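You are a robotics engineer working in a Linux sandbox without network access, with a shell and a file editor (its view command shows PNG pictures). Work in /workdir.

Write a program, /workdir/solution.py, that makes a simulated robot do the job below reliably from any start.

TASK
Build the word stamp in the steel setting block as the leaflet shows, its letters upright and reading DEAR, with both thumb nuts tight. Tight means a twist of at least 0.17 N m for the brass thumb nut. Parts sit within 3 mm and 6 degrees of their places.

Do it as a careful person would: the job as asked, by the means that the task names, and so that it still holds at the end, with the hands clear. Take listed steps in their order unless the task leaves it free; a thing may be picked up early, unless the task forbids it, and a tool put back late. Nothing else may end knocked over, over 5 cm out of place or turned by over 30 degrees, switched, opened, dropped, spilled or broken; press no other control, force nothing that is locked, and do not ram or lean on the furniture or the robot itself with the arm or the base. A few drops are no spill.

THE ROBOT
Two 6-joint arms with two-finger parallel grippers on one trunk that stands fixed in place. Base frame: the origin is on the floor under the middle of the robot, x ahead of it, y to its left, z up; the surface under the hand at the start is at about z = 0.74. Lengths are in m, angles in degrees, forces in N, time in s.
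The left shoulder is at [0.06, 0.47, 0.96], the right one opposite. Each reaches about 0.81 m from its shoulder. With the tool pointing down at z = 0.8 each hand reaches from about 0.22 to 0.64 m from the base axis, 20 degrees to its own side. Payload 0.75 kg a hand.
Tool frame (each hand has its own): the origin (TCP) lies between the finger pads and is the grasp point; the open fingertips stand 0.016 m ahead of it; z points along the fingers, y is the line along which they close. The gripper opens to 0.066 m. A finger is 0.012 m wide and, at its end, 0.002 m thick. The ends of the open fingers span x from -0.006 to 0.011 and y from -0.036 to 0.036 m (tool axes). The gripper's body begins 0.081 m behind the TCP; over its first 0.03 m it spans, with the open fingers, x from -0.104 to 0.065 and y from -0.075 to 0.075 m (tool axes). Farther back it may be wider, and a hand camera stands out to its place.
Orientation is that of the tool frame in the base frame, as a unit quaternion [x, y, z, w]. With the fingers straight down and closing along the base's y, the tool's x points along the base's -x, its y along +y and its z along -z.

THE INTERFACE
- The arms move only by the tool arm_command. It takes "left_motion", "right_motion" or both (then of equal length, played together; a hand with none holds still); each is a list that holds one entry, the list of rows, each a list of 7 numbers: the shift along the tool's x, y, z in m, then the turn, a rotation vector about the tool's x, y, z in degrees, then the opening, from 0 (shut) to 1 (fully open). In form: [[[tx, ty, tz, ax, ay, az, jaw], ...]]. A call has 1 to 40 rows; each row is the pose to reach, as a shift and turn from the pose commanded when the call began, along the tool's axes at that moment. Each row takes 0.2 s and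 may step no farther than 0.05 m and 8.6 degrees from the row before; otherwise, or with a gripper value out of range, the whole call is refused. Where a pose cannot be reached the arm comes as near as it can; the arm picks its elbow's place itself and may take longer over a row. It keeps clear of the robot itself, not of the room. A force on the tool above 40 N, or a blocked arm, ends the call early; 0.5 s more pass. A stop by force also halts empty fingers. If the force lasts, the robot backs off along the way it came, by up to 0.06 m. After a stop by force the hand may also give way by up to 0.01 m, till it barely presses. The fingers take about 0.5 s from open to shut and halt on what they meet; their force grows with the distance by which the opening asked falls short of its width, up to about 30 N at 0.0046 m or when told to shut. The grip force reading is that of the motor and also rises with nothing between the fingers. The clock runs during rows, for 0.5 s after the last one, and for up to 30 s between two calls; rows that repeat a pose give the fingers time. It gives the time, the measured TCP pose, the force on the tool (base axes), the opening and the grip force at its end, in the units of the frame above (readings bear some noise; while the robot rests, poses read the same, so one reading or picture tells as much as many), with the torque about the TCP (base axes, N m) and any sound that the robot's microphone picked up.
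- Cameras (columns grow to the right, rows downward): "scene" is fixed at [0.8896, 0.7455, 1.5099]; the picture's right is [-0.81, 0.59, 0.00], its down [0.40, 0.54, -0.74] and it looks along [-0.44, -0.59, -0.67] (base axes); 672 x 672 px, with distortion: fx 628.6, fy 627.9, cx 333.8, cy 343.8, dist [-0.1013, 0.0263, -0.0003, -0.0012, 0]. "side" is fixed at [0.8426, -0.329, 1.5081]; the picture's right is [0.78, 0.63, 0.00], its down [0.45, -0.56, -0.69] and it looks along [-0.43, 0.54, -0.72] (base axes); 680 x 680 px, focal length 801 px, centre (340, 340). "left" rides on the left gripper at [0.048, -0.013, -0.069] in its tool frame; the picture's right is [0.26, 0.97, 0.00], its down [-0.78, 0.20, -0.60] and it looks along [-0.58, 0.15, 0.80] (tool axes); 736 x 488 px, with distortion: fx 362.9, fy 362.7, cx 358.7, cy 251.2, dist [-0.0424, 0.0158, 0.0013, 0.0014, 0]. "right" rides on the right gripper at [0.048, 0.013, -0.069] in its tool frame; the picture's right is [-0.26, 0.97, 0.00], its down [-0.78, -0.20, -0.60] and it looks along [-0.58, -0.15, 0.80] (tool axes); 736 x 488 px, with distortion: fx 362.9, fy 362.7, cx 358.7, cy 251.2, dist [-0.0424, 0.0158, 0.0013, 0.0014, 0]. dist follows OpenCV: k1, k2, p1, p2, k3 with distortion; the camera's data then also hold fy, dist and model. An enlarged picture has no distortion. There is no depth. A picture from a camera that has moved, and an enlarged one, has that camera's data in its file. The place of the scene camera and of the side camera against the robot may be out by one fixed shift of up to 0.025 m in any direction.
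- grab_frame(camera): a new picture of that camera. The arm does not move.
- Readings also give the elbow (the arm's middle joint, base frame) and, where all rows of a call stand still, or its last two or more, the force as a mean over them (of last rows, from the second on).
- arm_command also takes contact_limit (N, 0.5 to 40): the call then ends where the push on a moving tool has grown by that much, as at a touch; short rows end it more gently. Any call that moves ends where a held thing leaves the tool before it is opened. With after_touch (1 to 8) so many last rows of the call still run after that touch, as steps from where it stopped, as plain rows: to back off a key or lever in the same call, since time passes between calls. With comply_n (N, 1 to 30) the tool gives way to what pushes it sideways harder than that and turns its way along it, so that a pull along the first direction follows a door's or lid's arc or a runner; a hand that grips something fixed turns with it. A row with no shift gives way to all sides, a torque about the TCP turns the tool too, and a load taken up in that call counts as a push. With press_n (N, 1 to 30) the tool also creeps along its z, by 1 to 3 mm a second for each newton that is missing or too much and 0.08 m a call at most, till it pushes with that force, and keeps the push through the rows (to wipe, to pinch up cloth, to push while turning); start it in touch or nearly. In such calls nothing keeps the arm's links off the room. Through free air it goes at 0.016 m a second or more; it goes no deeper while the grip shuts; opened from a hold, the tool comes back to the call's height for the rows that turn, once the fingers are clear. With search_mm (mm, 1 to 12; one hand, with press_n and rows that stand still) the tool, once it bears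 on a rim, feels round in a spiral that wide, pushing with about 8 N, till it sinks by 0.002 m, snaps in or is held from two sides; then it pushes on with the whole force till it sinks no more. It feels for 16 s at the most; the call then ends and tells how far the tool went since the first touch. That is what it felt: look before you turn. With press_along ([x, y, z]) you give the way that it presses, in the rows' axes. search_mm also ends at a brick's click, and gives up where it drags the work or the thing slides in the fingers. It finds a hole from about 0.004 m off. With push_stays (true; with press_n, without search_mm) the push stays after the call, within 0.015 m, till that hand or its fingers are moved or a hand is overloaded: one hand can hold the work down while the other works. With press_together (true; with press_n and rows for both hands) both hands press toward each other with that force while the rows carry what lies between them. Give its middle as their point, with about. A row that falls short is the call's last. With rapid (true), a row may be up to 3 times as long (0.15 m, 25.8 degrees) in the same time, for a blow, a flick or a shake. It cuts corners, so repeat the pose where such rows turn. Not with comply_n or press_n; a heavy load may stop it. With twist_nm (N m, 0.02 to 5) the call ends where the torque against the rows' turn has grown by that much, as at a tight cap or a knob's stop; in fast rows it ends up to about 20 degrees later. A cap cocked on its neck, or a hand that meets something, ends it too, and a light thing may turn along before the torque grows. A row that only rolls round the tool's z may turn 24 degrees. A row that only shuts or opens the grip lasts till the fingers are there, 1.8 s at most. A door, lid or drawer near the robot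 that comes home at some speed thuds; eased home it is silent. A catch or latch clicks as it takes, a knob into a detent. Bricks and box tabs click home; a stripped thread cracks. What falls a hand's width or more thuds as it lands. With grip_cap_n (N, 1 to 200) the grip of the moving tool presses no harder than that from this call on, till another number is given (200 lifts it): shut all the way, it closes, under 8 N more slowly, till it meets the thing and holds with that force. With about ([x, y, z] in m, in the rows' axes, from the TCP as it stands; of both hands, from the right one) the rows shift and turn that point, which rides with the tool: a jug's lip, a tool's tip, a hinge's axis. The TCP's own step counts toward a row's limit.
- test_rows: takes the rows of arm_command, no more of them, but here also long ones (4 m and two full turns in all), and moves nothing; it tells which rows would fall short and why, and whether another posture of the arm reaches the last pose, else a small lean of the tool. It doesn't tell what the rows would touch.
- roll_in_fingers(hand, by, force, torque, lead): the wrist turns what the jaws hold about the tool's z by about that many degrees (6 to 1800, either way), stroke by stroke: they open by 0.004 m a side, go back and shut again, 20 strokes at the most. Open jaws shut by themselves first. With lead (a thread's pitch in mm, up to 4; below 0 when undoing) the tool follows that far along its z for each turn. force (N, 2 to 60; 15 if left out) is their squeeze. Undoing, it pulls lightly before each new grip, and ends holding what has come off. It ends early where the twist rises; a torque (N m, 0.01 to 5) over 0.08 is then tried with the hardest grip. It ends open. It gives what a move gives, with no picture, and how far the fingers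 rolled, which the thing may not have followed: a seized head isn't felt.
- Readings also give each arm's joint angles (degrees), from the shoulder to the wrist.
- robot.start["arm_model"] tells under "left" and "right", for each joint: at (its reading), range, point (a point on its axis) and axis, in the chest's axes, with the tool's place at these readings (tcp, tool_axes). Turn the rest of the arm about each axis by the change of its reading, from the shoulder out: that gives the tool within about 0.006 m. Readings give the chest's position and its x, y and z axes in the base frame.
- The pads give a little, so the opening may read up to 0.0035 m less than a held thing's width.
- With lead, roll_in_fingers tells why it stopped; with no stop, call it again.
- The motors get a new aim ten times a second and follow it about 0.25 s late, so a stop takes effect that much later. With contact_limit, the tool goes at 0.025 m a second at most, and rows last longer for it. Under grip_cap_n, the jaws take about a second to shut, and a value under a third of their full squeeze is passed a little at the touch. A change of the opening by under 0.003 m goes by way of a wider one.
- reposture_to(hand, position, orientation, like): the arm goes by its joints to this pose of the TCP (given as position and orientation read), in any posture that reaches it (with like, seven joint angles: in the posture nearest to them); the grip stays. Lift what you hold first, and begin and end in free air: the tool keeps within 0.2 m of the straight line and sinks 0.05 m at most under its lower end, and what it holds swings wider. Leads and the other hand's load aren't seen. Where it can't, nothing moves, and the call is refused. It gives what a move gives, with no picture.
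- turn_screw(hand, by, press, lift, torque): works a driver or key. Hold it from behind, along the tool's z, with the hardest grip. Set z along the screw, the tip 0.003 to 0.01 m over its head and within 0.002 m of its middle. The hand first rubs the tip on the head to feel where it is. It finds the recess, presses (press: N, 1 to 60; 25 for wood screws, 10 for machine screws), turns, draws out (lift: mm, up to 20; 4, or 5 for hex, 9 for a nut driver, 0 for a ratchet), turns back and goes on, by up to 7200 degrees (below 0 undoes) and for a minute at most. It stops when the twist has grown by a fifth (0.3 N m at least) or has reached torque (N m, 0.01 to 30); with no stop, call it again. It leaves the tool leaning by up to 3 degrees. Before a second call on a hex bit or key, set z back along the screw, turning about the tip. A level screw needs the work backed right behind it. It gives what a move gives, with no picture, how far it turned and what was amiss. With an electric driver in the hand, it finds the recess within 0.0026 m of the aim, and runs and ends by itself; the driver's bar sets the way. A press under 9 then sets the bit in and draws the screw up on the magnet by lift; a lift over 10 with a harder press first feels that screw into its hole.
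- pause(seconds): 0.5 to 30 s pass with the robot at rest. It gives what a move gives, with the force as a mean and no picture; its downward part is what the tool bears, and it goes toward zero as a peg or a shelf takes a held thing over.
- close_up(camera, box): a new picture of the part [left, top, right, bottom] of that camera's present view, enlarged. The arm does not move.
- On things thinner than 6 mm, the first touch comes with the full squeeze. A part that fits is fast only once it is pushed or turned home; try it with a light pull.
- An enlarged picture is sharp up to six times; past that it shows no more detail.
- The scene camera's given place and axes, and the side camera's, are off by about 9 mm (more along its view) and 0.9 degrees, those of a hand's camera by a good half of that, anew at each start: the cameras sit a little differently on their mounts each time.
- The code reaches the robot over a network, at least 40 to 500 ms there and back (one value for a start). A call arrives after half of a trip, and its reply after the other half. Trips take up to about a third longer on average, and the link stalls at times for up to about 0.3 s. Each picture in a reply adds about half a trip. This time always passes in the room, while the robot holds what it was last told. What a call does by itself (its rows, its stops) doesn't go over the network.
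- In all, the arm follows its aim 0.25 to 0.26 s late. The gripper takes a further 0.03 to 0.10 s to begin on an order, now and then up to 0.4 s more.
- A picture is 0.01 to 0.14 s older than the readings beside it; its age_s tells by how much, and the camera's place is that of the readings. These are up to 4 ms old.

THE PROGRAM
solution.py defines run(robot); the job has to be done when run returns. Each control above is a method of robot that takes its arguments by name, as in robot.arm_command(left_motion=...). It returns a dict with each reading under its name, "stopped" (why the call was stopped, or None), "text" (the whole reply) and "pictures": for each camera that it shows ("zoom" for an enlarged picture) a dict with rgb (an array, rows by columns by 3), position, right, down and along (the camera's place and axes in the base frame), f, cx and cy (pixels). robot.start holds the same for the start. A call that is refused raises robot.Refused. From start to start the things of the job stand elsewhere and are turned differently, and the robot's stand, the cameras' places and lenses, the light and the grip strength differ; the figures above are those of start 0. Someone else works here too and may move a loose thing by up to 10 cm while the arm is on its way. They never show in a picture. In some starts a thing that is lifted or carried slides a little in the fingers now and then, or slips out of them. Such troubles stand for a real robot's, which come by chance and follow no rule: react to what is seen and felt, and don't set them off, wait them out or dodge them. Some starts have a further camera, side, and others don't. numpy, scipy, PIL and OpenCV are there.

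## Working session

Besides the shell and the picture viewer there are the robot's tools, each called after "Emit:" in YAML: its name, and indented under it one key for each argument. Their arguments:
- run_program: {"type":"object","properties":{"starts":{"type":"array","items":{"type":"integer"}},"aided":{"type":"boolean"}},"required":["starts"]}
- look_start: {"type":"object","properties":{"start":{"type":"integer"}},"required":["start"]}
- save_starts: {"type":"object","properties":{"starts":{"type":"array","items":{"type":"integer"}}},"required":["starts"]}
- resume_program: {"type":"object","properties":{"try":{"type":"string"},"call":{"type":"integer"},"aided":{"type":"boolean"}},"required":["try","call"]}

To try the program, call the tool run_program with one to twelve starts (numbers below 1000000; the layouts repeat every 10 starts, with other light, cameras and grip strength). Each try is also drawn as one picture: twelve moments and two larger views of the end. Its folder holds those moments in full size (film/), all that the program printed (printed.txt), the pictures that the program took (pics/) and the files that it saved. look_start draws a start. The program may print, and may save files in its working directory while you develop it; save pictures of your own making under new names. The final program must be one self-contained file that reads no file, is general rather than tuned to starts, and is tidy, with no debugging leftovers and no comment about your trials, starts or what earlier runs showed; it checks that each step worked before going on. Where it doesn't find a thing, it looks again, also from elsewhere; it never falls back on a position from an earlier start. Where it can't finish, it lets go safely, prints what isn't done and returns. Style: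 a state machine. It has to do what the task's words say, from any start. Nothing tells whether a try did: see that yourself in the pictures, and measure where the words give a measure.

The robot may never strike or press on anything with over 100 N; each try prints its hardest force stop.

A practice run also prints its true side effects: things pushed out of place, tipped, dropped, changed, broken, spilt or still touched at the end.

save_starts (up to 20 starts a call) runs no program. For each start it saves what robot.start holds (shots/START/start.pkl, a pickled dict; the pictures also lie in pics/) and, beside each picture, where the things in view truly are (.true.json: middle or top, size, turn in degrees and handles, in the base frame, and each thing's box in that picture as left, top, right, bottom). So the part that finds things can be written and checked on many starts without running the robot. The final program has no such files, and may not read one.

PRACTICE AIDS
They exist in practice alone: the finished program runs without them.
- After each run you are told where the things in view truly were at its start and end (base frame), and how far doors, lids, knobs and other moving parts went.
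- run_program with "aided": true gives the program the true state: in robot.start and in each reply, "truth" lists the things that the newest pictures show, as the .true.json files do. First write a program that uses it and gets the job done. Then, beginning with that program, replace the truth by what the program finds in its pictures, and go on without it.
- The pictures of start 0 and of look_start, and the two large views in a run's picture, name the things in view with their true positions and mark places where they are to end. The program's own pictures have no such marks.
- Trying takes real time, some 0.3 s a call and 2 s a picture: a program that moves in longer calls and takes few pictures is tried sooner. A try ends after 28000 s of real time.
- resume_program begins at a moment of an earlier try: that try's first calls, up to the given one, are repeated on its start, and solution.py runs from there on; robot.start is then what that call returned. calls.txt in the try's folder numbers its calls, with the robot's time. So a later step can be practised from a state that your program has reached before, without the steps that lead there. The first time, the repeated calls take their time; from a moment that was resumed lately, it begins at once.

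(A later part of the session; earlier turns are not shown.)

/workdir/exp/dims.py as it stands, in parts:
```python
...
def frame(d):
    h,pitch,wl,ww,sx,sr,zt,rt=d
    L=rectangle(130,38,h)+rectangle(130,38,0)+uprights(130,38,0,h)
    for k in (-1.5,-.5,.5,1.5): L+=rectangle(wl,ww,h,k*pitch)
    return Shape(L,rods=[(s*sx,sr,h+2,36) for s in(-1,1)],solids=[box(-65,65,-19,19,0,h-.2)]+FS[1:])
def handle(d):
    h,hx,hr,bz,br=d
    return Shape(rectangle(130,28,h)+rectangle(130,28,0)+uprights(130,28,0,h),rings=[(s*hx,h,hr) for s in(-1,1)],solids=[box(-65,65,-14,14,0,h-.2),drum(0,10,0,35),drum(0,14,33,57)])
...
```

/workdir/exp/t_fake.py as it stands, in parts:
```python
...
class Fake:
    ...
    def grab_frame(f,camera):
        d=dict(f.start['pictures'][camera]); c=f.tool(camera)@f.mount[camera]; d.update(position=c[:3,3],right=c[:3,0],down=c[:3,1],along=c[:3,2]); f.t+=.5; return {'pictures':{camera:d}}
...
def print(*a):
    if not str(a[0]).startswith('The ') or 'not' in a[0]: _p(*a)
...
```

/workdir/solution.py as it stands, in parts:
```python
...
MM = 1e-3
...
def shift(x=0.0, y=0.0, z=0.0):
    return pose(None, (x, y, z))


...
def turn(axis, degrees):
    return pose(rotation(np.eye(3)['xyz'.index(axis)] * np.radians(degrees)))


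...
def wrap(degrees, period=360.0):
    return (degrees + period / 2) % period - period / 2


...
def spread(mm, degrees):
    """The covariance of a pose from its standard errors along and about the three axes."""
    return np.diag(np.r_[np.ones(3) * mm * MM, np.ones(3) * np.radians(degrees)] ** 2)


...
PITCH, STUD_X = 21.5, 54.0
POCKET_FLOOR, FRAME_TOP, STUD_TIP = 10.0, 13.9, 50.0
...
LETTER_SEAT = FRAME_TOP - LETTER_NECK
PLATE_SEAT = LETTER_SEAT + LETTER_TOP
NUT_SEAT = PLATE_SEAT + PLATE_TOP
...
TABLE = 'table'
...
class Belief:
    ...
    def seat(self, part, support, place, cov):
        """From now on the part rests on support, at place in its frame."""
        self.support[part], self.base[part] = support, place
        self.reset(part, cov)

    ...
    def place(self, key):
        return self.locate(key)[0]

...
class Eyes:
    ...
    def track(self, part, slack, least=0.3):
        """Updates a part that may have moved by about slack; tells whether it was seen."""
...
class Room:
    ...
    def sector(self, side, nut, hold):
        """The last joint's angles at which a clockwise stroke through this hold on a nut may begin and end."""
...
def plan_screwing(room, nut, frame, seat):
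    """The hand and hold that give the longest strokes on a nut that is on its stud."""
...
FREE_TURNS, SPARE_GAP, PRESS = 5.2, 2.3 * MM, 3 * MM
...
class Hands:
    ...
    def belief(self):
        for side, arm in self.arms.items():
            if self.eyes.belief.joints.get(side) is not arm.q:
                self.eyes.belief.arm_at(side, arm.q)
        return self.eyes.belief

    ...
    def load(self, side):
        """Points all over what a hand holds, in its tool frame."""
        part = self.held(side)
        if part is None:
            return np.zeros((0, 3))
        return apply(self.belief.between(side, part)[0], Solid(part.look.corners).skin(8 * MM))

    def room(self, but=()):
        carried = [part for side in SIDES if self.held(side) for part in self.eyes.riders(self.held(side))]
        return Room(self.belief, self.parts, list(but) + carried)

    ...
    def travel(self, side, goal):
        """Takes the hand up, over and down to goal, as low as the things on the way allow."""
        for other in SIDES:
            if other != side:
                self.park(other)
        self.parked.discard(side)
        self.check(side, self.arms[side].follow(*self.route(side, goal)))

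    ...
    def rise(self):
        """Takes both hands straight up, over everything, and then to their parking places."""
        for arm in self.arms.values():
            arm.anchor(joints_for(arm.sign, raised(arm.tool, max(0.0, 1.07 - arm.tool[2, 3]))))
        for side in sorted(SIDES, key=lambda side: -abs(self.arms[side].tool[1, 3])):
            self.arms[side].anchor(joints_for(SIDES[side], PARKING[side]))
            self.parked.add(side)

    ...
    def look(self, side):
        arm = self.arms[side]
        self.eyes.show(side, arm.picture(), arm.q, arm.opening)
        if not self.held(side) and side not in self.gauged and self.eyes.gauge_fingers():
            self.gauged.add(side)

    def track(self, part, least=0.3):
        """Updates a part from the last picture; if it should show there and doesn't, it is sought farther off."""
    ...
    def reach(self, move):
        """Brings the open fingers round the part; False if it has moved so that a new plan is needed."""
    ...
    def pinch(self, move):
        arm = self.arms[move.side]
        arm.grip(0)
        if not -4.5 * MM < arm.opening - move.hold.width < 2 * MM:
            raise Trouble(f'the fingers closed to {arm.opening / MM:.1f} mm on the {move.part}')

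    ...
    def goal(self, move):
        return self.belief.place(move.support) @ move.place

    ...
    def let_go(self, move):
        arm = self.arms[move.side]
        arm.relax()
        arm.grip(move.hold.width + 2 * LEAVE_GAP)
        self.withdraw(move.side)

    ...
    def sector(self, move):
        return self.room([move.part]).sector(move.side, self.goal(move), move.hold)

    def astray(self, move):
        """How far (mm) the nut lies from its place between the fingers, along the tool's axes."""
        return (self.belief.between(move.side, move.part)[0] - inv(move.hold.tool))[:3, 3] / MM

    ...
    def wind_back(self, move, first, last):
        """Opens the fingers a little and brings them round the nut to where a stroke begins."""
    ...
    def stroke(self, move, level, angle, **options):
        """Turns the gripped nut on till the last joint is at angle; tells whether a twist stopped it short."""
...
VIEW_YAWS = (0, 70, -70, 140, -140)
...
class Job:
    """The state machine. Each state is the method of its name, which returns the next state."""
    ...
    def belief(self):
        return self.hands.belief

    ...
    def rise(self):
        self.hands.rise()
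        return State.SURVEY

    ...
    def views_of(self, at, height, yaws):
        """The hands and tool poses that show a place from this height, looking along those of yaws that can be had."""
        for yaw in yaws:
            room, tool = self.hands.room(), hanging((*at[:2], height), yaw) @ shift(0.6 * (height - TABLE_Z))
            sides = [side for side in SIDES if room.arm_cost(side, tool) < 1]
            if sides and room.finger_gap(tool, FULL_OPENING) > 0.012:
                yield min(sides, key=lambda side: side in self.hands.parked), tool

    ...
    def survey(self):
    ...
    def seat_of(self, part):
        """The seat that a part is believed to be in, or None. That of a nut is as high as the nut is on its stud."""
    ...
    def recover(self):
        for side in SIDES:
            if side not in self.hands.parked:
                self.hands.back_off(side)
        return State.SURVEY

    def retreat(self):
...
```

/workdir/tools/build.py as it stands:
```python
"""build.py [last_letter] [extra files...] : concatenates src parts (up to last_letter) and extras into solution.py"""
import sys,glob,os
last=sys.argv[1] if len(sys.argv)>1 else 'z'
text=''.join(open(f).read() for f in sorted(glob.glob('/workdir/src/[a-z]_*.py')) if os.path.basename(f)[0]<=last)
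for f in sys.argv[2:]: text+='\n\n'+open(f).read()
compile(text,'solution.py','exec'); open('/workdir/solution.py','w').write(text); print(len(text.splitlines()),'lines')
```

View /workdir/view/054_word.png

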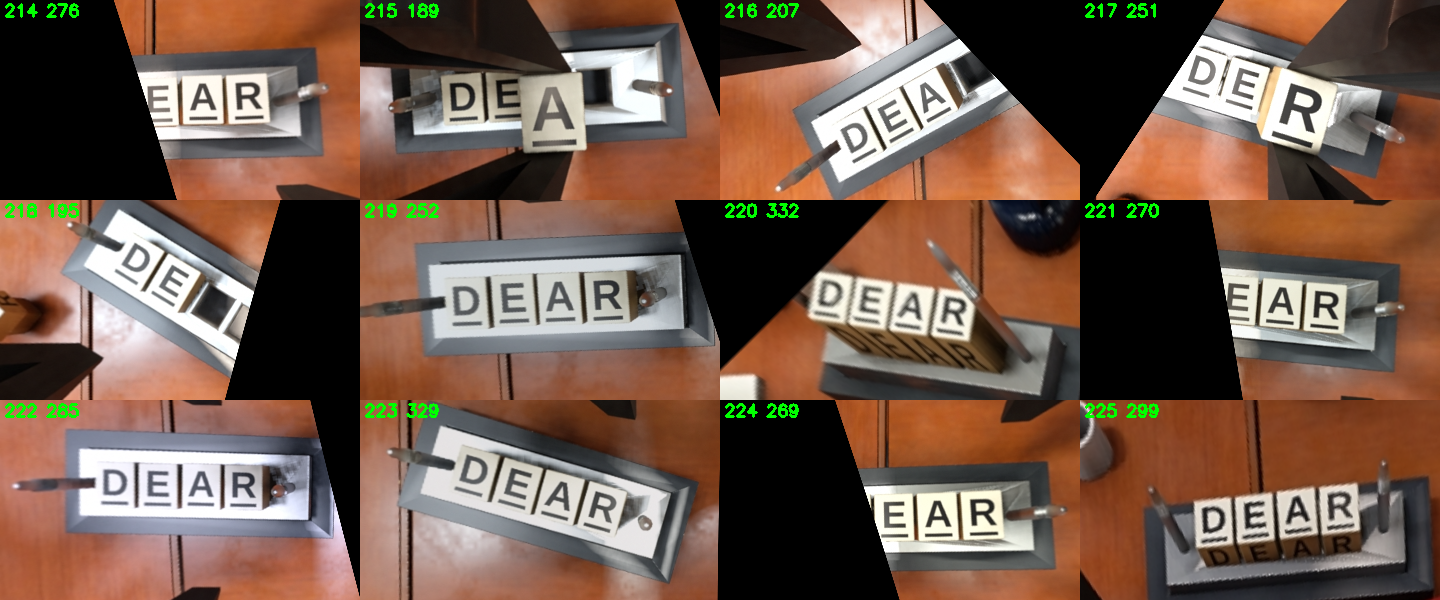

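View /workdir/view/054_last.png

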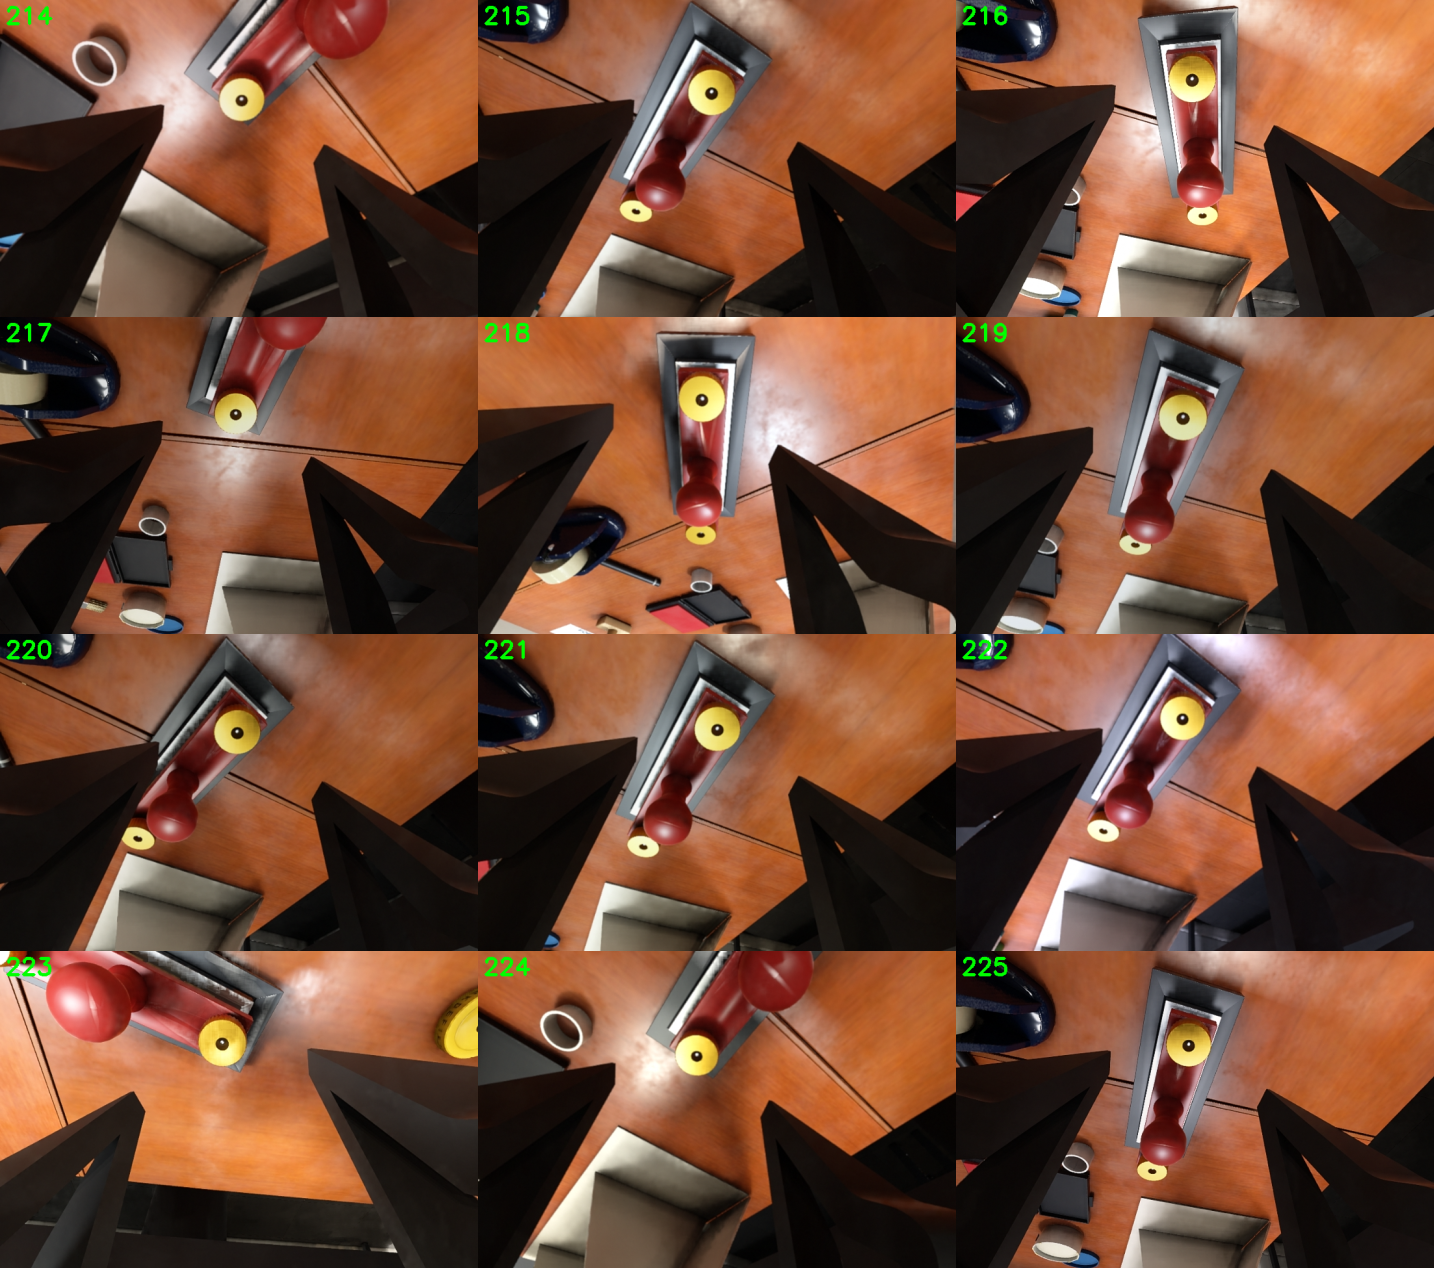

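View /workdir/runs/054_start223/film.png

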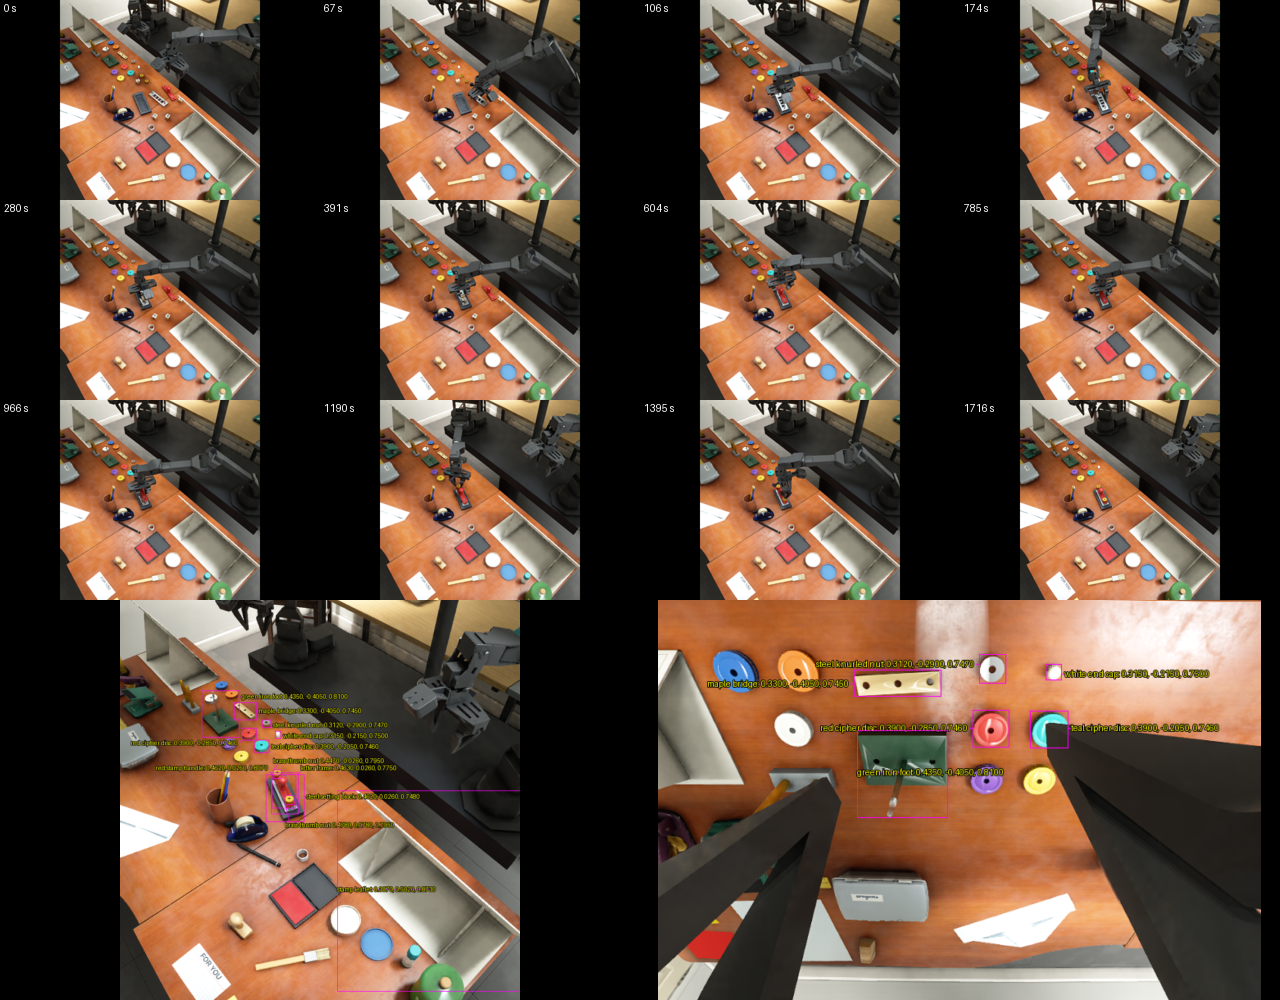

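```bash
cd /workdir && ls runs/054_start215 | head -20; wc -l runs/054_start215/calls.txt; tail -130 runs/054_start215/calls.txt | cut -c1-260 | head -135; cat exp/x_audit.py
```

```text
calls.txt
film
film.png
pics
printed.txt
solution.py
541 runs/054_start215/calls.txt
412 806.5 s grab_frame
413 808.7 s arm_command
414 814.0 s arm_command
415 815.5 s arm_command
416 820.0 s arm_command
417 820.2 s grab_frame
418 822.2 s arm_command
419 827.1 s arm_command
420 828.6 s arm_command
421 833.2 s arm_command
422 833.3 s grab_frame
423 835.5 s arm_command
424 840.4 s arm_command
425 841.9 s arm_command
426 846.4 s arm_command
427 846.6 s grab_frame
428 848.7 s arm_command
429 853.6 s arm_command
430 855.1 s arm_command
431 859.6 s arm_command
432 859.8 s grab_frame
433 861.9 s arm_command
434 866.8 s arm_command
435 868.3 s arm_command
436 872.9 s arm_command
437 873.0 s grab_frame
438 875.2 s arm_command
439 876.7 s arm_command
440 878.2 s arm_command
441 879.7 s arm_command
442 881.2 s arm_command
443 882.7 s arm_command
444 884.2 s arm_command
445 885.7 s arm_command
446 887.2 s arm_command
447 888.7 s arm_command
448 890.2 s arm_command
449 891.7 s arm_command
450 893.2 s arm_command
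451 894.8 s arm_command
452 896.3 s arm_command
453 897.8 s arm_command
454 899.3 s arm_command
455 900.8 s arm_command
456 902.3 s arm_command
457 903.8 s arm_command
458 905.1 s arm_command
459 906.5 s arm_command
460 908.7 s arm_command
461 910.1 s arm_command
462 911.1 s reposture_to
463 914.8 s arm_command
464 915.0 s grab_frame
465 917.6 s arm_command
466 917.8 s grab_frame
467 920.0 s arm_command
468 921.6 s arm_command
469 923.0 s arm_command
470 924.6 s arm_command
471 929.4 s arm_command
472 929.5 s grab_frame
473 931.6 s arm_command
474 933.1 s arm_command
475 934.6 s arm_command
476 936.1 s arm_command
477 937.6 s arm_command
478 939.2 s arm_command
479 940.7 s arm_command
480 942.2 s arm_command
481 943.6 s arm_command
482 945.2 s arm_command
483 946.7 s arm_command
484 948.2 s arm_command
485 949.7 s arm_command
486 951.2 s arm_command
487 952.6 s arm_command
488 954.2 s arm_command
489 955.7 s arm_command
490 957.2 s arm_command
491 958.7 s arm_command
492 960.2 s arm_command
493 961.7 s arm_command
494 963.2 s arm_command
495 964.5 s arm_command
496 965.8 s arm_command
497 967.9 s arm_command
498 969.4 s arm_command
499 970.3 s reposture_to
500 979.4 s arm_command
501 979.6 s grab_frame
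502 982.1 s arm_command
503 982.3 s grab_frame
504 984.5 s arm_command
505 986.0 s arm_command
506 987.5 s arm_command
507 989.0 s arm_command
508 990.5 s arm_command
509 991.9 s arm_command
510 996.4 s arm_command
511 996.6 s grab_frame
512 998.7 s arm_command
513 1000.2 s arm_command
514 1001.7 s arm_command
515 1003.0 s arm_command
516 1004.3 s arm_command
517 1006.4 s arm_command
518 1007.9 s arm_command
519 1008.8 s reposture_to
520 1017.3 s arm_command
521 1024.2 s arm_command
522 1026.3 s arm_command
523 1026.5 s grab_frame
524 1029.1 s arm_command
525 1029.3 s grab_frame
526 1031.7 s arm_command
527 1033.2 s arm_command
528 1034.7 s arm_command
529 1036.2 s arm_command
530 1037.7 s arm_command
531 1042.4 s arm_command
532 1042.6 s grab_frame
533 1044.8 s arm_command
534 1046.3 s arm_command
535 1047.6 s arm_command
536 1049.1 s arm_command
537 1051.2 s arm_command
538 1052.7 s arm_command
539 1053.6 s reposture_to
540 1053.8 s grab_frame
541 1062.4 s arm_command
# ---- aided audit (dev only): true nut angle against the twist reading, while tightening and after the job
_A=open('audit.txt','w'); _ON=[False]
def _truth(hands,move,tag):
    arm=hands.arms[move.side]; r=arm.robot.grab_frame(camera=move.side); _N[0]+=1
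    t=r.get('truth') or []; t=t['things'] if isinstance(t,dict) else t
    at=hands.goal(move)[:2,3]
    nuts=sorted((x for x in t if x['name']=='brass thumb nut'),key=lambda x:np.linalg.norm(np.array(x['centre'][:2])-at))
    nut=nuts[0]['yaw'] if nuts and np.linalg.norm(np.array(nuts[0]['centre'][:2])-at)<.02 else None
    base=next((x['yaw'] for x in t if x['name'] in('red stamp handle',)),None)
    _print(tag,str(move.part).split()[0],'q5 %.1f T %.3f g %.0f'%(arm.q[5],arm.torque,arm.reply[move.side+'_gripper_force']),'nut',nut,'handle',base,file=_A,flush=True)
def _safe(hands,move,tag):
    try: _truth(hands,move,tag)
    except Exception: traceback.print_exc(file=_A)
_wrap(Hands,'tighten',lambda s,r,m,t:_ON.__setitem__(0,False),lambda s,m,t:_ON.__setitem__(0,'job%.2f'%t))
_wrap(Hands,'stroke',lambda s,r,m,*a,**k:_ON[0] and s.arms[m.side].torque>.07 and _safe(s,m,_ON[0]))
_wrap(Hands,'pinch',lambda s,r,m:_ON[0] and _safe(s,m,'pinch'))
def run(robot):
    job=Job(robot); job.run(); hands=job.hands; _ON[0]=False
    try:
        for nut in job.nuts:
            seat=job.seat_of(nut)
            move=plan_screwing(hands.room([nut]),nut,job.frame,shift(*seat[:2,3],NUT_SEAT*MM))
            if not hands.reach(move): continue
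            arm=hands.arms[move.side]; first,last=hands.sector(move)
            hands.wind_back(move,first,last); hands.pinch(move); level=hands.level(move)-PRESS/3
            _safe(hands,move,'AUDIT0')
            for k in range(14):
                hands.stroke(move,level,arm.aim[5]+np.sign(last-first)*1.5); _safe(hands,move,'AUDIT')
                if arm.torque>.36: break
            hands.let_go(move)
    except Exception: traceback.print_exc(file=_A)
    _flush()
```

```bash
cd /workdir && for r in runs/047_*; do echo $r; cat $r/audit.txt | cut -c1-200 | head -70; done 2>/dev/null | head -230; grep -h "first nut reads" runs/05[12]_*/printed.txt runs/048_*/printed.txt | awk '{print $12}' | sort -n | tr '\n' ' '
```

```text
runs/047_start159
pinch second q5 155.9 T -0.022 g 21 nut 83.0 handle -90.0
job0.14 second q5 129.5 T 0.077 g 21 nut 54.0 handle -90.0
job0.14 second q5 -116.1 T 0.117 g 22 nut 168.0 handle -90.0
job0.14 second q5 -122.1 T 0.170 g 21 nut 162.0 handle -90.0
pinch first q5 155.8 T -0.072 g 21 nut 140.0 handle -90.0
job0.27 first q5 127.8 T 0.089 g 21 nut 112.0 handle -90.0
job0.27 first q5 -139.9 T 0.083 g 20 nut -153.0 handle -90.0
job0.27 first q5 -158.1 T 0.149 g 21 nut -171.0 handle -91.0
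job0.27 first q5 -163.8 T 0.083 g 21 nut -175.0 handle -91.0
pinch first q5 155.8 T -0.010 g 20 nut -175.0 handle -90.0
job0.27 first q5 150.7 T 0.073 g 21 nut -180.0 handle -90.0
job0.27 first q5 145.8 T 0.181 g 21 nut 175.0 handle -91.0
job0.27 first q5 140.2 T 0.142 g 21 nut 170.0 handle -91.0
job0.27 first q5 135.2 T 0.170 g 21 nut 165.0 handle -91.0
job0.27 first q5 129.8 T 0.209 g 21 nut 159.0 handle -91.0
job0.27 first q5 124.7 T 0.198 g 22 nut 155.0 handle -91.0
job0.27 first q5 119.0 T 0.249 g 21 nut 150.0 handle -91.0
job0.27 first q5 113.9 T 0.279 g 20 nut 145.0 handle -91.0
pinch second q5 155.1 T -0.034 g 21 nut 162.0 handle -91.0
job0.27 second q5 151.9 T 0.199 g 21 nut 162.0 handle -91.0
job0.27 second q5 146.8 T 0.243 g 21 nut 161.0 handle -91.0
job0.27 second q5 141.5 T 0.172 g 21 nut 161.0 handle -91.0
job0.27 second q5 136.2 T 0.162 g 21 nut 161.0 handle -91.0
job0.27 second q5 131.1 T 0.105 g 21 nut 161.0 handle -91.0
job0.27 second q5 125.4 T 0.085 g 21 nut 161.0 handle -91.0
job0.27 second q5 121.5 T 0.237 g 21 nut 161.0 handle -91.0
job0.27 second q5 116.9 T 0.296 g 22 nut 161.0 handle -91.0
AUDIT0 first q5 155.7 T -0.006 g 21 nut 146.0 handle -90.0
AUDIT first q5 155.7 T 0.062 g 22 nut 145.0 handle -90.0
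AUDIT first q5 154.8 T 0.072 g 21 nut 145.0 handle -90.0
AUDIT first q5 153.6 T 0.025 g 21 nut 145.0 handle -90.0
AUDIT first q5 152.4 T 0.083 g 21 nut 145.0 handle -90.0
AUDIT first q5 151.8 T 0.053 g 21 nut 145.0 handle -90.0
AUDIT first q5 150.5 T 0.034 g 21 nut 145.0 handle -90.0
AUDIT first q5 149.7 T 0.060 g 21 nut 145.0 handle -90.0
AUDIT first q5 148.8 T 0.123 g 21 nut 145.0 handle -90.0
AUDIT first q5 148.0 T 0.103 g 21 nut 145.0 handle -90.0
AUDIT first q5 147.0 T 0.097 g 21 nut 145.0 handle -91.0
AUDIT first q5 146.4 T 0.150 g 21 nut 145.0 handle -91.0
AUDIT first q5 145.7 T 0.171 g 21 nut 144.0 handle -91.0
AUDIT first q5 144.7 T 0.152 g 21 nut 144.0 handle -91.0
AUDIT first q5 144.0 T 0.141 g 21 nut 144.0 handle -91.0
AUDIT0 second q5 155.2 T -0.011 g 21 nut 161.0 handle -90.0
AUDIT second q5 155.2 T 0.048 g 21 nut 161.0 handle -91.0
AUDIT second q5 155.0 T 0.131 g 20 nut 161.0 handle -91.0
AUDIT second q5 154.4 T 0.067 g 22 nut 161.0 handle -91.0
AUDIT second q5 153.6 T 0.104 g 21 nut 161.0 handle -91.0
AUDIT second q5 153.5 T 0.158 g 20 nut 161.0 handle -91.0
AUDIT second q5 153.1 T 0.168 g 22 nut 161.0 handle -91.0
AUDIT second q5 152.6 T 0.199 g 21 nut 161.0 handle -91.0
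AUDIT second q5 152.2 T 0.229 g 21 nut 161.0 handle -91.0
AUDIT second q5 151.2 T 0.180 g 21 nut 161.0 handle -91.0
AUDIT second q5 151.1 T 0.228 g 21 nut 161.0 handle -91.0
AUDIT second q5 150.6 T 0.238 g 21 nut 161.0 handle -91.0
AUDIT second q5 149.9 T 0.218 g 21 nut 161.0 handle -91.0
AUDIT second q5 149.1 T 0.172 g 21 nut 161.0 handle -91.0
AUDIT second q5 148.8 T 0.278 g 21 nut 161.0 handle -91.0
runs/047_start163
pinch second q5 154.7 T 0.000 g 26 nut 170.0 handle -106.0
job0.14 second q5 -70.9 T 0.074 g 26 nut -53.0 handle -106.0
job0.14 second q5 -107.1 T 0.129 g 26 nut -84.0 handle -106.0
job0.14 second q5 -112.9 T 0.137 g 26 nut -89.0 handle -106.0
job0.14 second q5 -118.7 T 0.125 g 26 nut -94.0 handle -106.0
job0.14 second q5 -124.5 T 0.234 g 26 nut -98.0 handle -106.0
pinch first q5 154.8 T -0.042 g 26 nut -92.0 handle -106.0
job0.27 first q5 43.2 T 0.076 g 26 nut 157.0 handle -106.0
job0.27 first q5 -132.2 T 0.149 g 26 nut -17.0 handle -107.0
job0.27 first q5 -138.2 T 0.099 g 26 nut -22.0 handle -107.0
job0.27 first q5 -154.7 T 0.072 g 26 nut -36.0 handle -107.0
pinch first q5 155.0 T 0.011 g 26 nut -36.0 handle -106.0
job0.27 first q5 150.9 T 0.107 g 26 nut -40.0 handle -106.0
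job0.27 first q5 146.1 T 0.126 g 26 nut -45.0 handle -106.0
job0.27 first q5 141.1 T 0.117 g 26 nut -50.0 handle -106.0
job0.27 first q5 135.8 T 0.153 g 26 nut -55.0 handle -106.0
job0.27 first q5 130.9 T 0.137 g 26 nut -60.0 handle -106.0
job0.27 first q5 125.9 T 0.162 g 25 nut -64.0 handle -106.0
job0.27 first q5 121.0 T 0.150 g 26 nut -69.0 handle -106.0
job0.27 first q5 116.0 T 0.128 g 26 nut -73.0 handle -106.0
job0.27 first q5 111.0 T 0.123 g 26 nut -74.0 handle -106.0
job0.27 first q5 105.6 T 0.114 g 26 nut -75.0 handle -107.0
job0.27 first q5 101.4 T 0.195 g 26 nut -76.0 handle -107.0
job0.27 first q5 96.4 T 0.171 g 26 nut -80.0 handle -107.0
job0.27 first q5 91.6 T 0.221 g 26 nut -85.0 handle -107.0
job0.27 first q5 86.6 T 0.224 g 26 nut -89.0 handle -106.0
job0.27 first q5 81.4 T 0.218 g 26 nut -94.0 handle -106.0
job0.27 first q5 76.7 T 0.238 g 26 nut -98.0 handle -107.0
job0.27 first q5 72.1 T 0.239 g 26 nut -103.0 handle -107.0
job0.27 first q5 67.0 T 0.265 g 26 nut -107.0 handle -107.0
pinch second q5 154.2 T -0.047 g 26 nut -98.0 handle -106.0
job0.27 second q5 149.4 T 0.137 g 26 nut -98.0 handle -107.0
job0.27 second q5 144.3 T 0.316 g 26 nut -98.0 handle -107.0
AUDIT0 first q5 154.2 T 0.007 g 26 nut -108.0 handle -107.0
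AUDIT first q5 154.5 T 0.119 g 26 nut -108.0 handle -107.0
AUDIT first q5 154.0 T 0.243 g 26 nut -108.0 handle -107.0
AUDIT first q5 153.3 T 0.221 g 26 nut -109.0 handle -107.0
AUDIT first q5 152.5 T 0.257 g 26 nut -110.0 handle -107.0
AUDIT first q5 151.3 T 0.240 g 26 nut -111.0 handle -107.0
AUDIT first q5 150.6 T 0.304 g 26 nut -111.0 handle -107.0
AUDIT first q5 149.7 T 0.249 g 26 nut -112.0 handle -107.0
AUDIT first q5 148.7 T 0.295 g 26 nut -113.0 handle -107.0
AUDIT first q5 147.6 T 0.319 g 26 nut -114.0 handle -107.0
AUDIT first q5 147.0 T 0.333 g 26 nut -115.0 handle -107.0
AUDIT first q5 145.5 T 0.287 g 26 nut -116.0 handle -107.0
AUDIT first q5 144.7 T 0.323 g 26 nut -117.0 handle -107.0
AUDIT first q5 143.6 T 0.265 g 26 nut -118.0 handle -107.0
AUDIT first q5 142.9 T 0.339 g 26 nut -119.0 handle -107.0
AUDIT0 second q5 154.3 T 0.002 g 26 nut -98.0 handle -106.0
AUDIT second q5 153.6 T 0.067 g 26 nut -98.0 handle -106.0
AUDIT second q5 151.8 T 0.052 g 26 nut -98.0 handle -106.0
AUDIT second q5 150.3 T 0.055 g 26 nut -98.0 handle -107.0
AUDIT second q5 148.9 T 0.091 g 26 nut -98.0 handle -107.0
AUDIT second q5 147.5 T 0.178 g 26 nut -99.0 handle -107.0
AUDIT second q5 146.4 T 0.216 g 26 nut -99.0 handle -107.0
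AUDIT second q5 144.8 T 0.224 g 26 nut -99.0 handle -107.0
AUDIT second q5 143.7 T 0.315 g 26 nut -99.0 handle -107.0
AUDIT second q5 142.1 T 0.332 g 26 nut -99.0 handle -107.0
AUDIT second q5 140.4 T 0.278 g 26 nut -99.0 handle -107.0
AUDIT second q5 138.6 T 0.283 g 26 nut -99.0 handle -107.0
AUDIT second q5 136.8 T 0.198 g 26 nut -99.0 handle -107.0
AUDIT second q5 135.4 T 0.256 g 26 nut -99.0 handle -107.0
AUDIT second q5 133.5 T 0.181 g 26 nut -99.0 handle -107.0
runs/047_start164
pinch second q5 164.3 T -0.006 g 28 nut 64.0 handle 92.0
job0.14 second q5 -133.8 T 0.081 g 28 nut 128.0 handle 92.0
job0.14 second q5 -151.3 T 0.108 g 28 nut 111.0 handle 92.0
pinch second q5 164.7 T 0.030 g 28 nut 110.0 handle 92.0
job0.14 second q5 160.1 T 0.200 g 28 nut 106.0 handle 92.0
pinch first q5 156.1 T 0.002 g 28 nut -153.0 handle 92.0
job0.27 first q5 -66.0 T 0.126 g 28 nut -15.0 handle 92.0
job0.27 first q5 -72.4 T 0.109 g 28 nut -22.0 handle 92.0
job0.27 first q5 -78.5 T 0.117 g 28 nut -28.0 handle 92.0
job0.27 first q5 -84.5 T 0.131 g 28 nut -34.0 handle 92.0
job0.27 first q5 -90.7 T 0.188 g 28 nut -40.0 handle 92.0
job0.27 first q5 -96.5 T 0.206 g 29 nut -46.0 handle 92.0
job0.27 first q5 -102.9 T 0.205 g 28 nut -52.0 handle 92.0
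job0.27 first q5 -109.7 T 0.235 g 28 nut -58.0 handle 92.0
job0.27 first q5 -115.2 T 0.264 g 28 nut -64.0 handle 92.0
job0.27 first q5 -121.6 T 0.273 g 28 nut -68.0 handle 92.0
pinch second q5 163.9 T 0.013 g 28 nut 106.0 handle 92.0
job0.27 second q5 160.0 T 0.289 g 28 nut 105.0 handle 92.0
AUDIT0 first q5 156.1 T 0.015 g 28 nut -68.0 handle 92.0
AUDIT first q5 156.0 T 0.093 g 28 nut -68.0 handle 92.0
AUDIT first q5 155.3 T 0.205 g 28 nut -68.0 handle 92.0
AUDIT first q5 154.3 T 0.237 g 28 nut -70.0 handle 92.0
AUDIT first q5 152.9 T 0.262 g 28 nut -71.0 handle 92.0
AUDIT first q5 151.8 T 0.270 g 27 nut -72.0 handle 92.0
AUDIT first q5 150.5 T 0.263 g 28 nut -73.0 handle 92.0
AUDIT first q5 149.4 T 0.238 g 28 nut -74.0 handle 92.0
AUDIT first q5 148.2 T 0.260 g 28 nut -75.0 handle 92.0
AUDIT first q5 147.0 T 0.224 g 28 nut -76.0 handle 92.0
AUDIT first q5 146.0 T 0.269 g 28 nut -77.0 handle 92.0
AUDIT first q5 145.1 T 0.262 g 28 nut -78.0 handle 92.0
AUDIT first q5 143.6 T 0.277 g 28 nut -79.0 handle 92.0
AUDIT first q5 142.5 T 0.260 g 29 nut -80.0 handle 92.0
AUDIT first q5 141.8 T 0.272 g 28 nut -80.0 handle 92.0
AUDIT0 second q5 164.0 T 0.005 g 28 nut 106.0 handle 92.0
AUDIT second q5 163.6 T 0.048 g 27 nut 105.0 handle 92.0
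AUDIT second q5 162.7 T 0.200 g 28 nut 105.0 handle 92.0
AUDIT second q5 161.4 T 0.288 g 28 nut 105.0 handle 92.0
AUDIT second q5 160.1 T 0.265 g 28 nut 105.0 handle 91.0
AUDIT second q5 158.7 T 0.287 g 28 nut 104.0 handle 91.0
AUDIT second q5 157.7 T 0.338 g 28 nut 104.0 handle 91.0
AUDIT second q5 156.3 T 0.336 g 28 nut 104.0 handle 91.0
AUDIT second q5 154.6 T 0.313 g 28 nut 103.0 handle 91.0
AUDIT second q5 152.8 T 0.278 g 28 nut 103.0 handle 91.0
AUDIT second q5 151.5 T 0.303 g 28 nut 103.0 handle 91.0
AUDIT second q5 149.7 T 0.294 g 28 nut 103.0 handle 91.0
AUDIT second q5 148.2 T 0.256 g 28 nut 103.0 handle 91.0
AUDIT second q5 146.6 T 0.237 g 28 nut 102.0 handle 91.0
AUDIT second q5 145.0 T 0.190 g 28 nut 102.0 handle 91.0
runs/047_start166
pinch second q5 156.5 T 0.009 g 33 nut -118.0 handle -66.0
job0.14 second q5 -92.5 T 0.111 g 33 nut -4.0 handle -66.0
job0.14 second q5 -98.7 T 0.145 g 33 nut -8.0 handle -66.0
pinch first q5 161.1 T -0.012 g 33 nut -90.0 handle -65.0
job0.27 first q5 60.5 T 0.076 g 33 nut 170.0 handle -66.0
job0.27 first q5 -48.3 T 0.081 g 33 nut 63.0 handle -66.0
job0.27 first q5 -139.7 T 0.118 g 33 nut -26.0 handle -66.0
pinch first q5 160.9 T -0.038 g 33 nut -43.0 handle -66.0
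job0.27 first q5 155.6 T 0.080 g 33 nut -48.0 handle -66.0
job0.27 first q5 149.8 T 0.086 g 33 nut -54.0 handle -66.0
job0.27 first q5 114.2 T 0.116 g 33 nut -90.0 handle -66.0
job0.27 first q5 108.6 T 0.101 g 33 nut -96.0 handle -66.0
job0.27 first q5 102.5 T 0.124 g 33 nut -102.0 handle -66.0
job0.27 first q5 96.7 T 0.162 g 33 nut -108.0 handle -66.0
job0.27 first q5 91.2 T 0.162 g 33 nut -113.0 handle -66.0
job0.27 first q5 85.3 T 0.198 g 33 nut -119.0 handle -66.0
job0.27 first q5 79.5 T 0.216 g 33 nut -125.0 handle -66.0
job0.27 first q5 74.1 T 0.212 g 33 nut -130.0 handle -66.0
job0.27 first q5 68.4 T 0.269 g 33 nut -135.0 handle -66.0
job0.27 first q5 62.7 T 0.341 g 34 nut -141.0 handle -66.0
pinch second q5 156.3 T -0.045 g 33 nut -7.0 handle -66.0
job0.27 second q5 152.2 T 0.256 g 33 nut -8.0 handle -66.0
job0.27 second q5 145.7 T 0.126 g 33 nut -8.0 handle -66.0
job0.27 second q5 140.4 T 0.181 g 33 nut -8.0 handle -66.0
job0.27 second q5 135.7 T 0.359 g 33 nut -9.0 handle -66.0
AUDIT0 first q5 161.1 T -0.020 g 33 nut -141.0 handle -66.0
AUDIT first q5 161.0 T 0.112 g 33 nut -141.0 handle -66.0
AUDIT first q5 160.2 T 0.247 g 33 nut -142.0 handle -66.0
AUDIT first q5 158.7 T 0.270 g 34 nut -142.0 handle -66.0
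AUDIT first q5 157.5 T 0.260 g 33 nut -143.0 handle -66.0
AUDIT first q5 156.1 T 0.319 g 33 nut -144.0 handle -66.0
AUDIT first q5 154.9 T 0.306 g 33 nut -145.0 handle -66.0
AUDIT first q5 153.5 T 0.353 g 33 nut -146.0 handle -66.0
AUDIT first q5 152.4 T 0.375 g 33 nut -147.0 handle -66.0
AUDIT0 second q5 155.5 T -0.027 g 33 nut -8.0 handle -66.0
AUDIT second q5 154.9 T 0.090 g 33 nut -9.0 handle -66.0
AUDIT second q5 153.9 T 0.166 g 34 nut -9.0 handle -66.0
AUDIT second q5 152.8 T 0.263 g 34 nut -9.0 handle -66.0
AUDIT second q5 150.5 T 0.236 g 34 nut -9.0 handle -66.0
AUDIT second q5 149.0 T 0.177 g 33 nut -9.0 handle -66.0
AUDIT second q5 147.1 T 0.127 g 33 nut -9.0 handle -66.0
AUDIT second q5 145.3 T 0.132 g 33 nut -9.0 handle -66.0
AUDIT second q5 143.8 T 0.114 g 34 nut -9.0 handle -66.0
AUDIT second q5 142.0 T 0.087 g 33 nut -9.0 handle -66.0
AUDIT second q5 140.0 T 0.071 g 33 nut -9.0 handle -66.0
AUDIT second q5 138.9 T 0.257 g 33 nut -9.0 handle -66.0
AUDIT second q5 137.6 T 0.215 g 33 nut -9.0 handle -66.0
AUDIT second q5 136.7 T 0.301 g 33 nut -10.0 handle -66.0
AUDIT second q5 135.4 T 0.350 g 33 nut -10.0 handle -66.0
runs/047_start168
pinch second q5 163.0 T -0.073 g 27 nut -149.0 handle -123.0
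job0.14 second q5 -90.3 T 0.180 g 27 nut -45.0 handle -123.0
pinch first q5 155.3 T 0.004 g 27 nut -43.0 handle -123.0
job0.27 first q5 109.6 T 0.090 g 27 nut -89.0 handle -123.0
job0.27 first q5 57.6 T 0.081 g 27 nut -141.0 handle -123.0
job0.27 first q5 -69.2 T 0.080 g 27 nut 94.0 handle -123.0
job0.27 first q5 -125.0 T 0.119 g 27 nut 39.0 handle -123.0
job0.27 first q5 -131.2 T 0.114 g 27 nut 32.0 handle -123.0
0 0 0 0 0 0 0 0 0 0 0 0 0 0 0 0 0 0 0 0 0 0 0 0 0 0 0 0 6 6 6 6 12 30 60 78 96 192 198 204 210 210 210 216 222 228 228 234 270 282 288 300 300 306 312 318 318 324 324 330 336 336 342 342 348 390 
```

```bash
cd /workdir && cat > exp/x_replay_audit.py <<'EOF'
# ---- aided audit of a finished stamp (dev only), for resume_program
import traceback
def _things(robot,camera):
    t=robot.grab_frame(camera=camera).get('truth') or []
    return t['things'] if isinstance(t,dict) else t
def _row(hands,move,tag):
    arm=hands.arms[move.side]; t=_things(arm.robot,move.side); at=hands.goal(move)[:2,3]
    nut=min((x for x in t if x['name']=='brass thumb nut'),key=lambda x:np.linalg.norm(np.array(x['centre'][:2])-at),default=None)
    base=next((x for x in t if x['name']=='red stamp handle'),None)
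    print(tag,'q5 %.1f T %.3f'%(arm.q[5],arm.torque),'astray',np.round(hands.astray(move),1),'nut',nut and (nut['yaw'],nut['centre'][2]),'handle',base and (base['yaw'],base['centre'][2]))
def run(robot):
    job=Job(robot); hands=job.hands; job.rise()
    t=_things(robot,'scene'); of=lambda n:[x for x in t if x['name']==n]
    for n in ('steel setting block','letter frame','red stamp handle','letter block','brass thumb nut'):
        for x in of(n): print(n,x['centre'],x['yaw'],x.get('size'))
    b=(of('steel setting block') or of('red stamp handle'))[0]; B=hands.belief
    B.seat(job.block,TABLE,shift(*b['centre'][:2])@turn('z',wrap(b['yaw']+90,180)-90),spread((1,1,.1),(.1,.1,1)))
    B.seat(job.frame,job.block,shift(z=POCKET_FLOOR*MM),job.frame.play)
    B.seat(job.handle,job.frame,shift(z=PLATE_SEAT*MM),job.handle.play)
    for k,l in enumerate(job.letters): B.seat(l,job.frame,shift((k-1.5)*PITCH*MM,0,LETTER_SEAT*MM),l.play)
    for e,n in zip((1,-1),job.nuts): B.seat(n,job.frame,shift(e*STUD_X*MM,0,NUT_SEAT*MM),n.play)
    job.survey()
    for nut in job.nuts:
        try:
            move=plan_screwing(hands.room([nut]),nut,job.frame,shift(*job.seat_of(nut)[:2,3],NUT_SEAT*MM))
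            for side,tool in itertools.islice(((s,o) for s,o in job.views_of(hands.belief.place(job.block)[:,3],0.93,VIEW_YAWS) if s==move.side),3):
                hands.travel(side,tool); hands.look(side); print('seen',[hands.track(p) for p in (job.block,job.frame,job.handle,*job.nuts)])
            print('NUT at',np.round(hands.belief.place(nut)[:3,3],4),move.side)
            if not (hands.reach(move) or hands.reach(move)): continue
            arm=hands.arms[move.side]; first,last=hands.sector(move)
            hands.wind_back(move,first,last); hands.pinch(move)
            level=hands.level(move)-np.clip((hands.astray(move)[2]+1.5)*MM,0,PRESS/3); _row(hands,move,'grip')
            for k in range(24):
                hands.stroke(move,level,arm.aim[5]+np.sign(last-first)*(1.5 if k<10 else 4)); _row(hands,move,'turn')
                if arm.torque>.38: break
            hands.let_go(move)
        except Exception: print(traceback.format_exc()); job.recover()
    job.retreat()
EOF
python tools/build.py z exp/x_replay_audit.py; python -c "
import json,glob
print(json.load(open(glob.glob('shots/5/pics/*scene*.true.json')[0]))['things'][0])"
```

```text
2394 lines
{'name': 'steel setting block', 'centre': [0.463, 0.152, 0.748], 'size': [0.16, 0.062, 0.016], 'yaw': -91.0, 'tilt': 0, 'foot_top_z': [0.74, 0.756], 'box': [254, 392, 339, 452]}
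```

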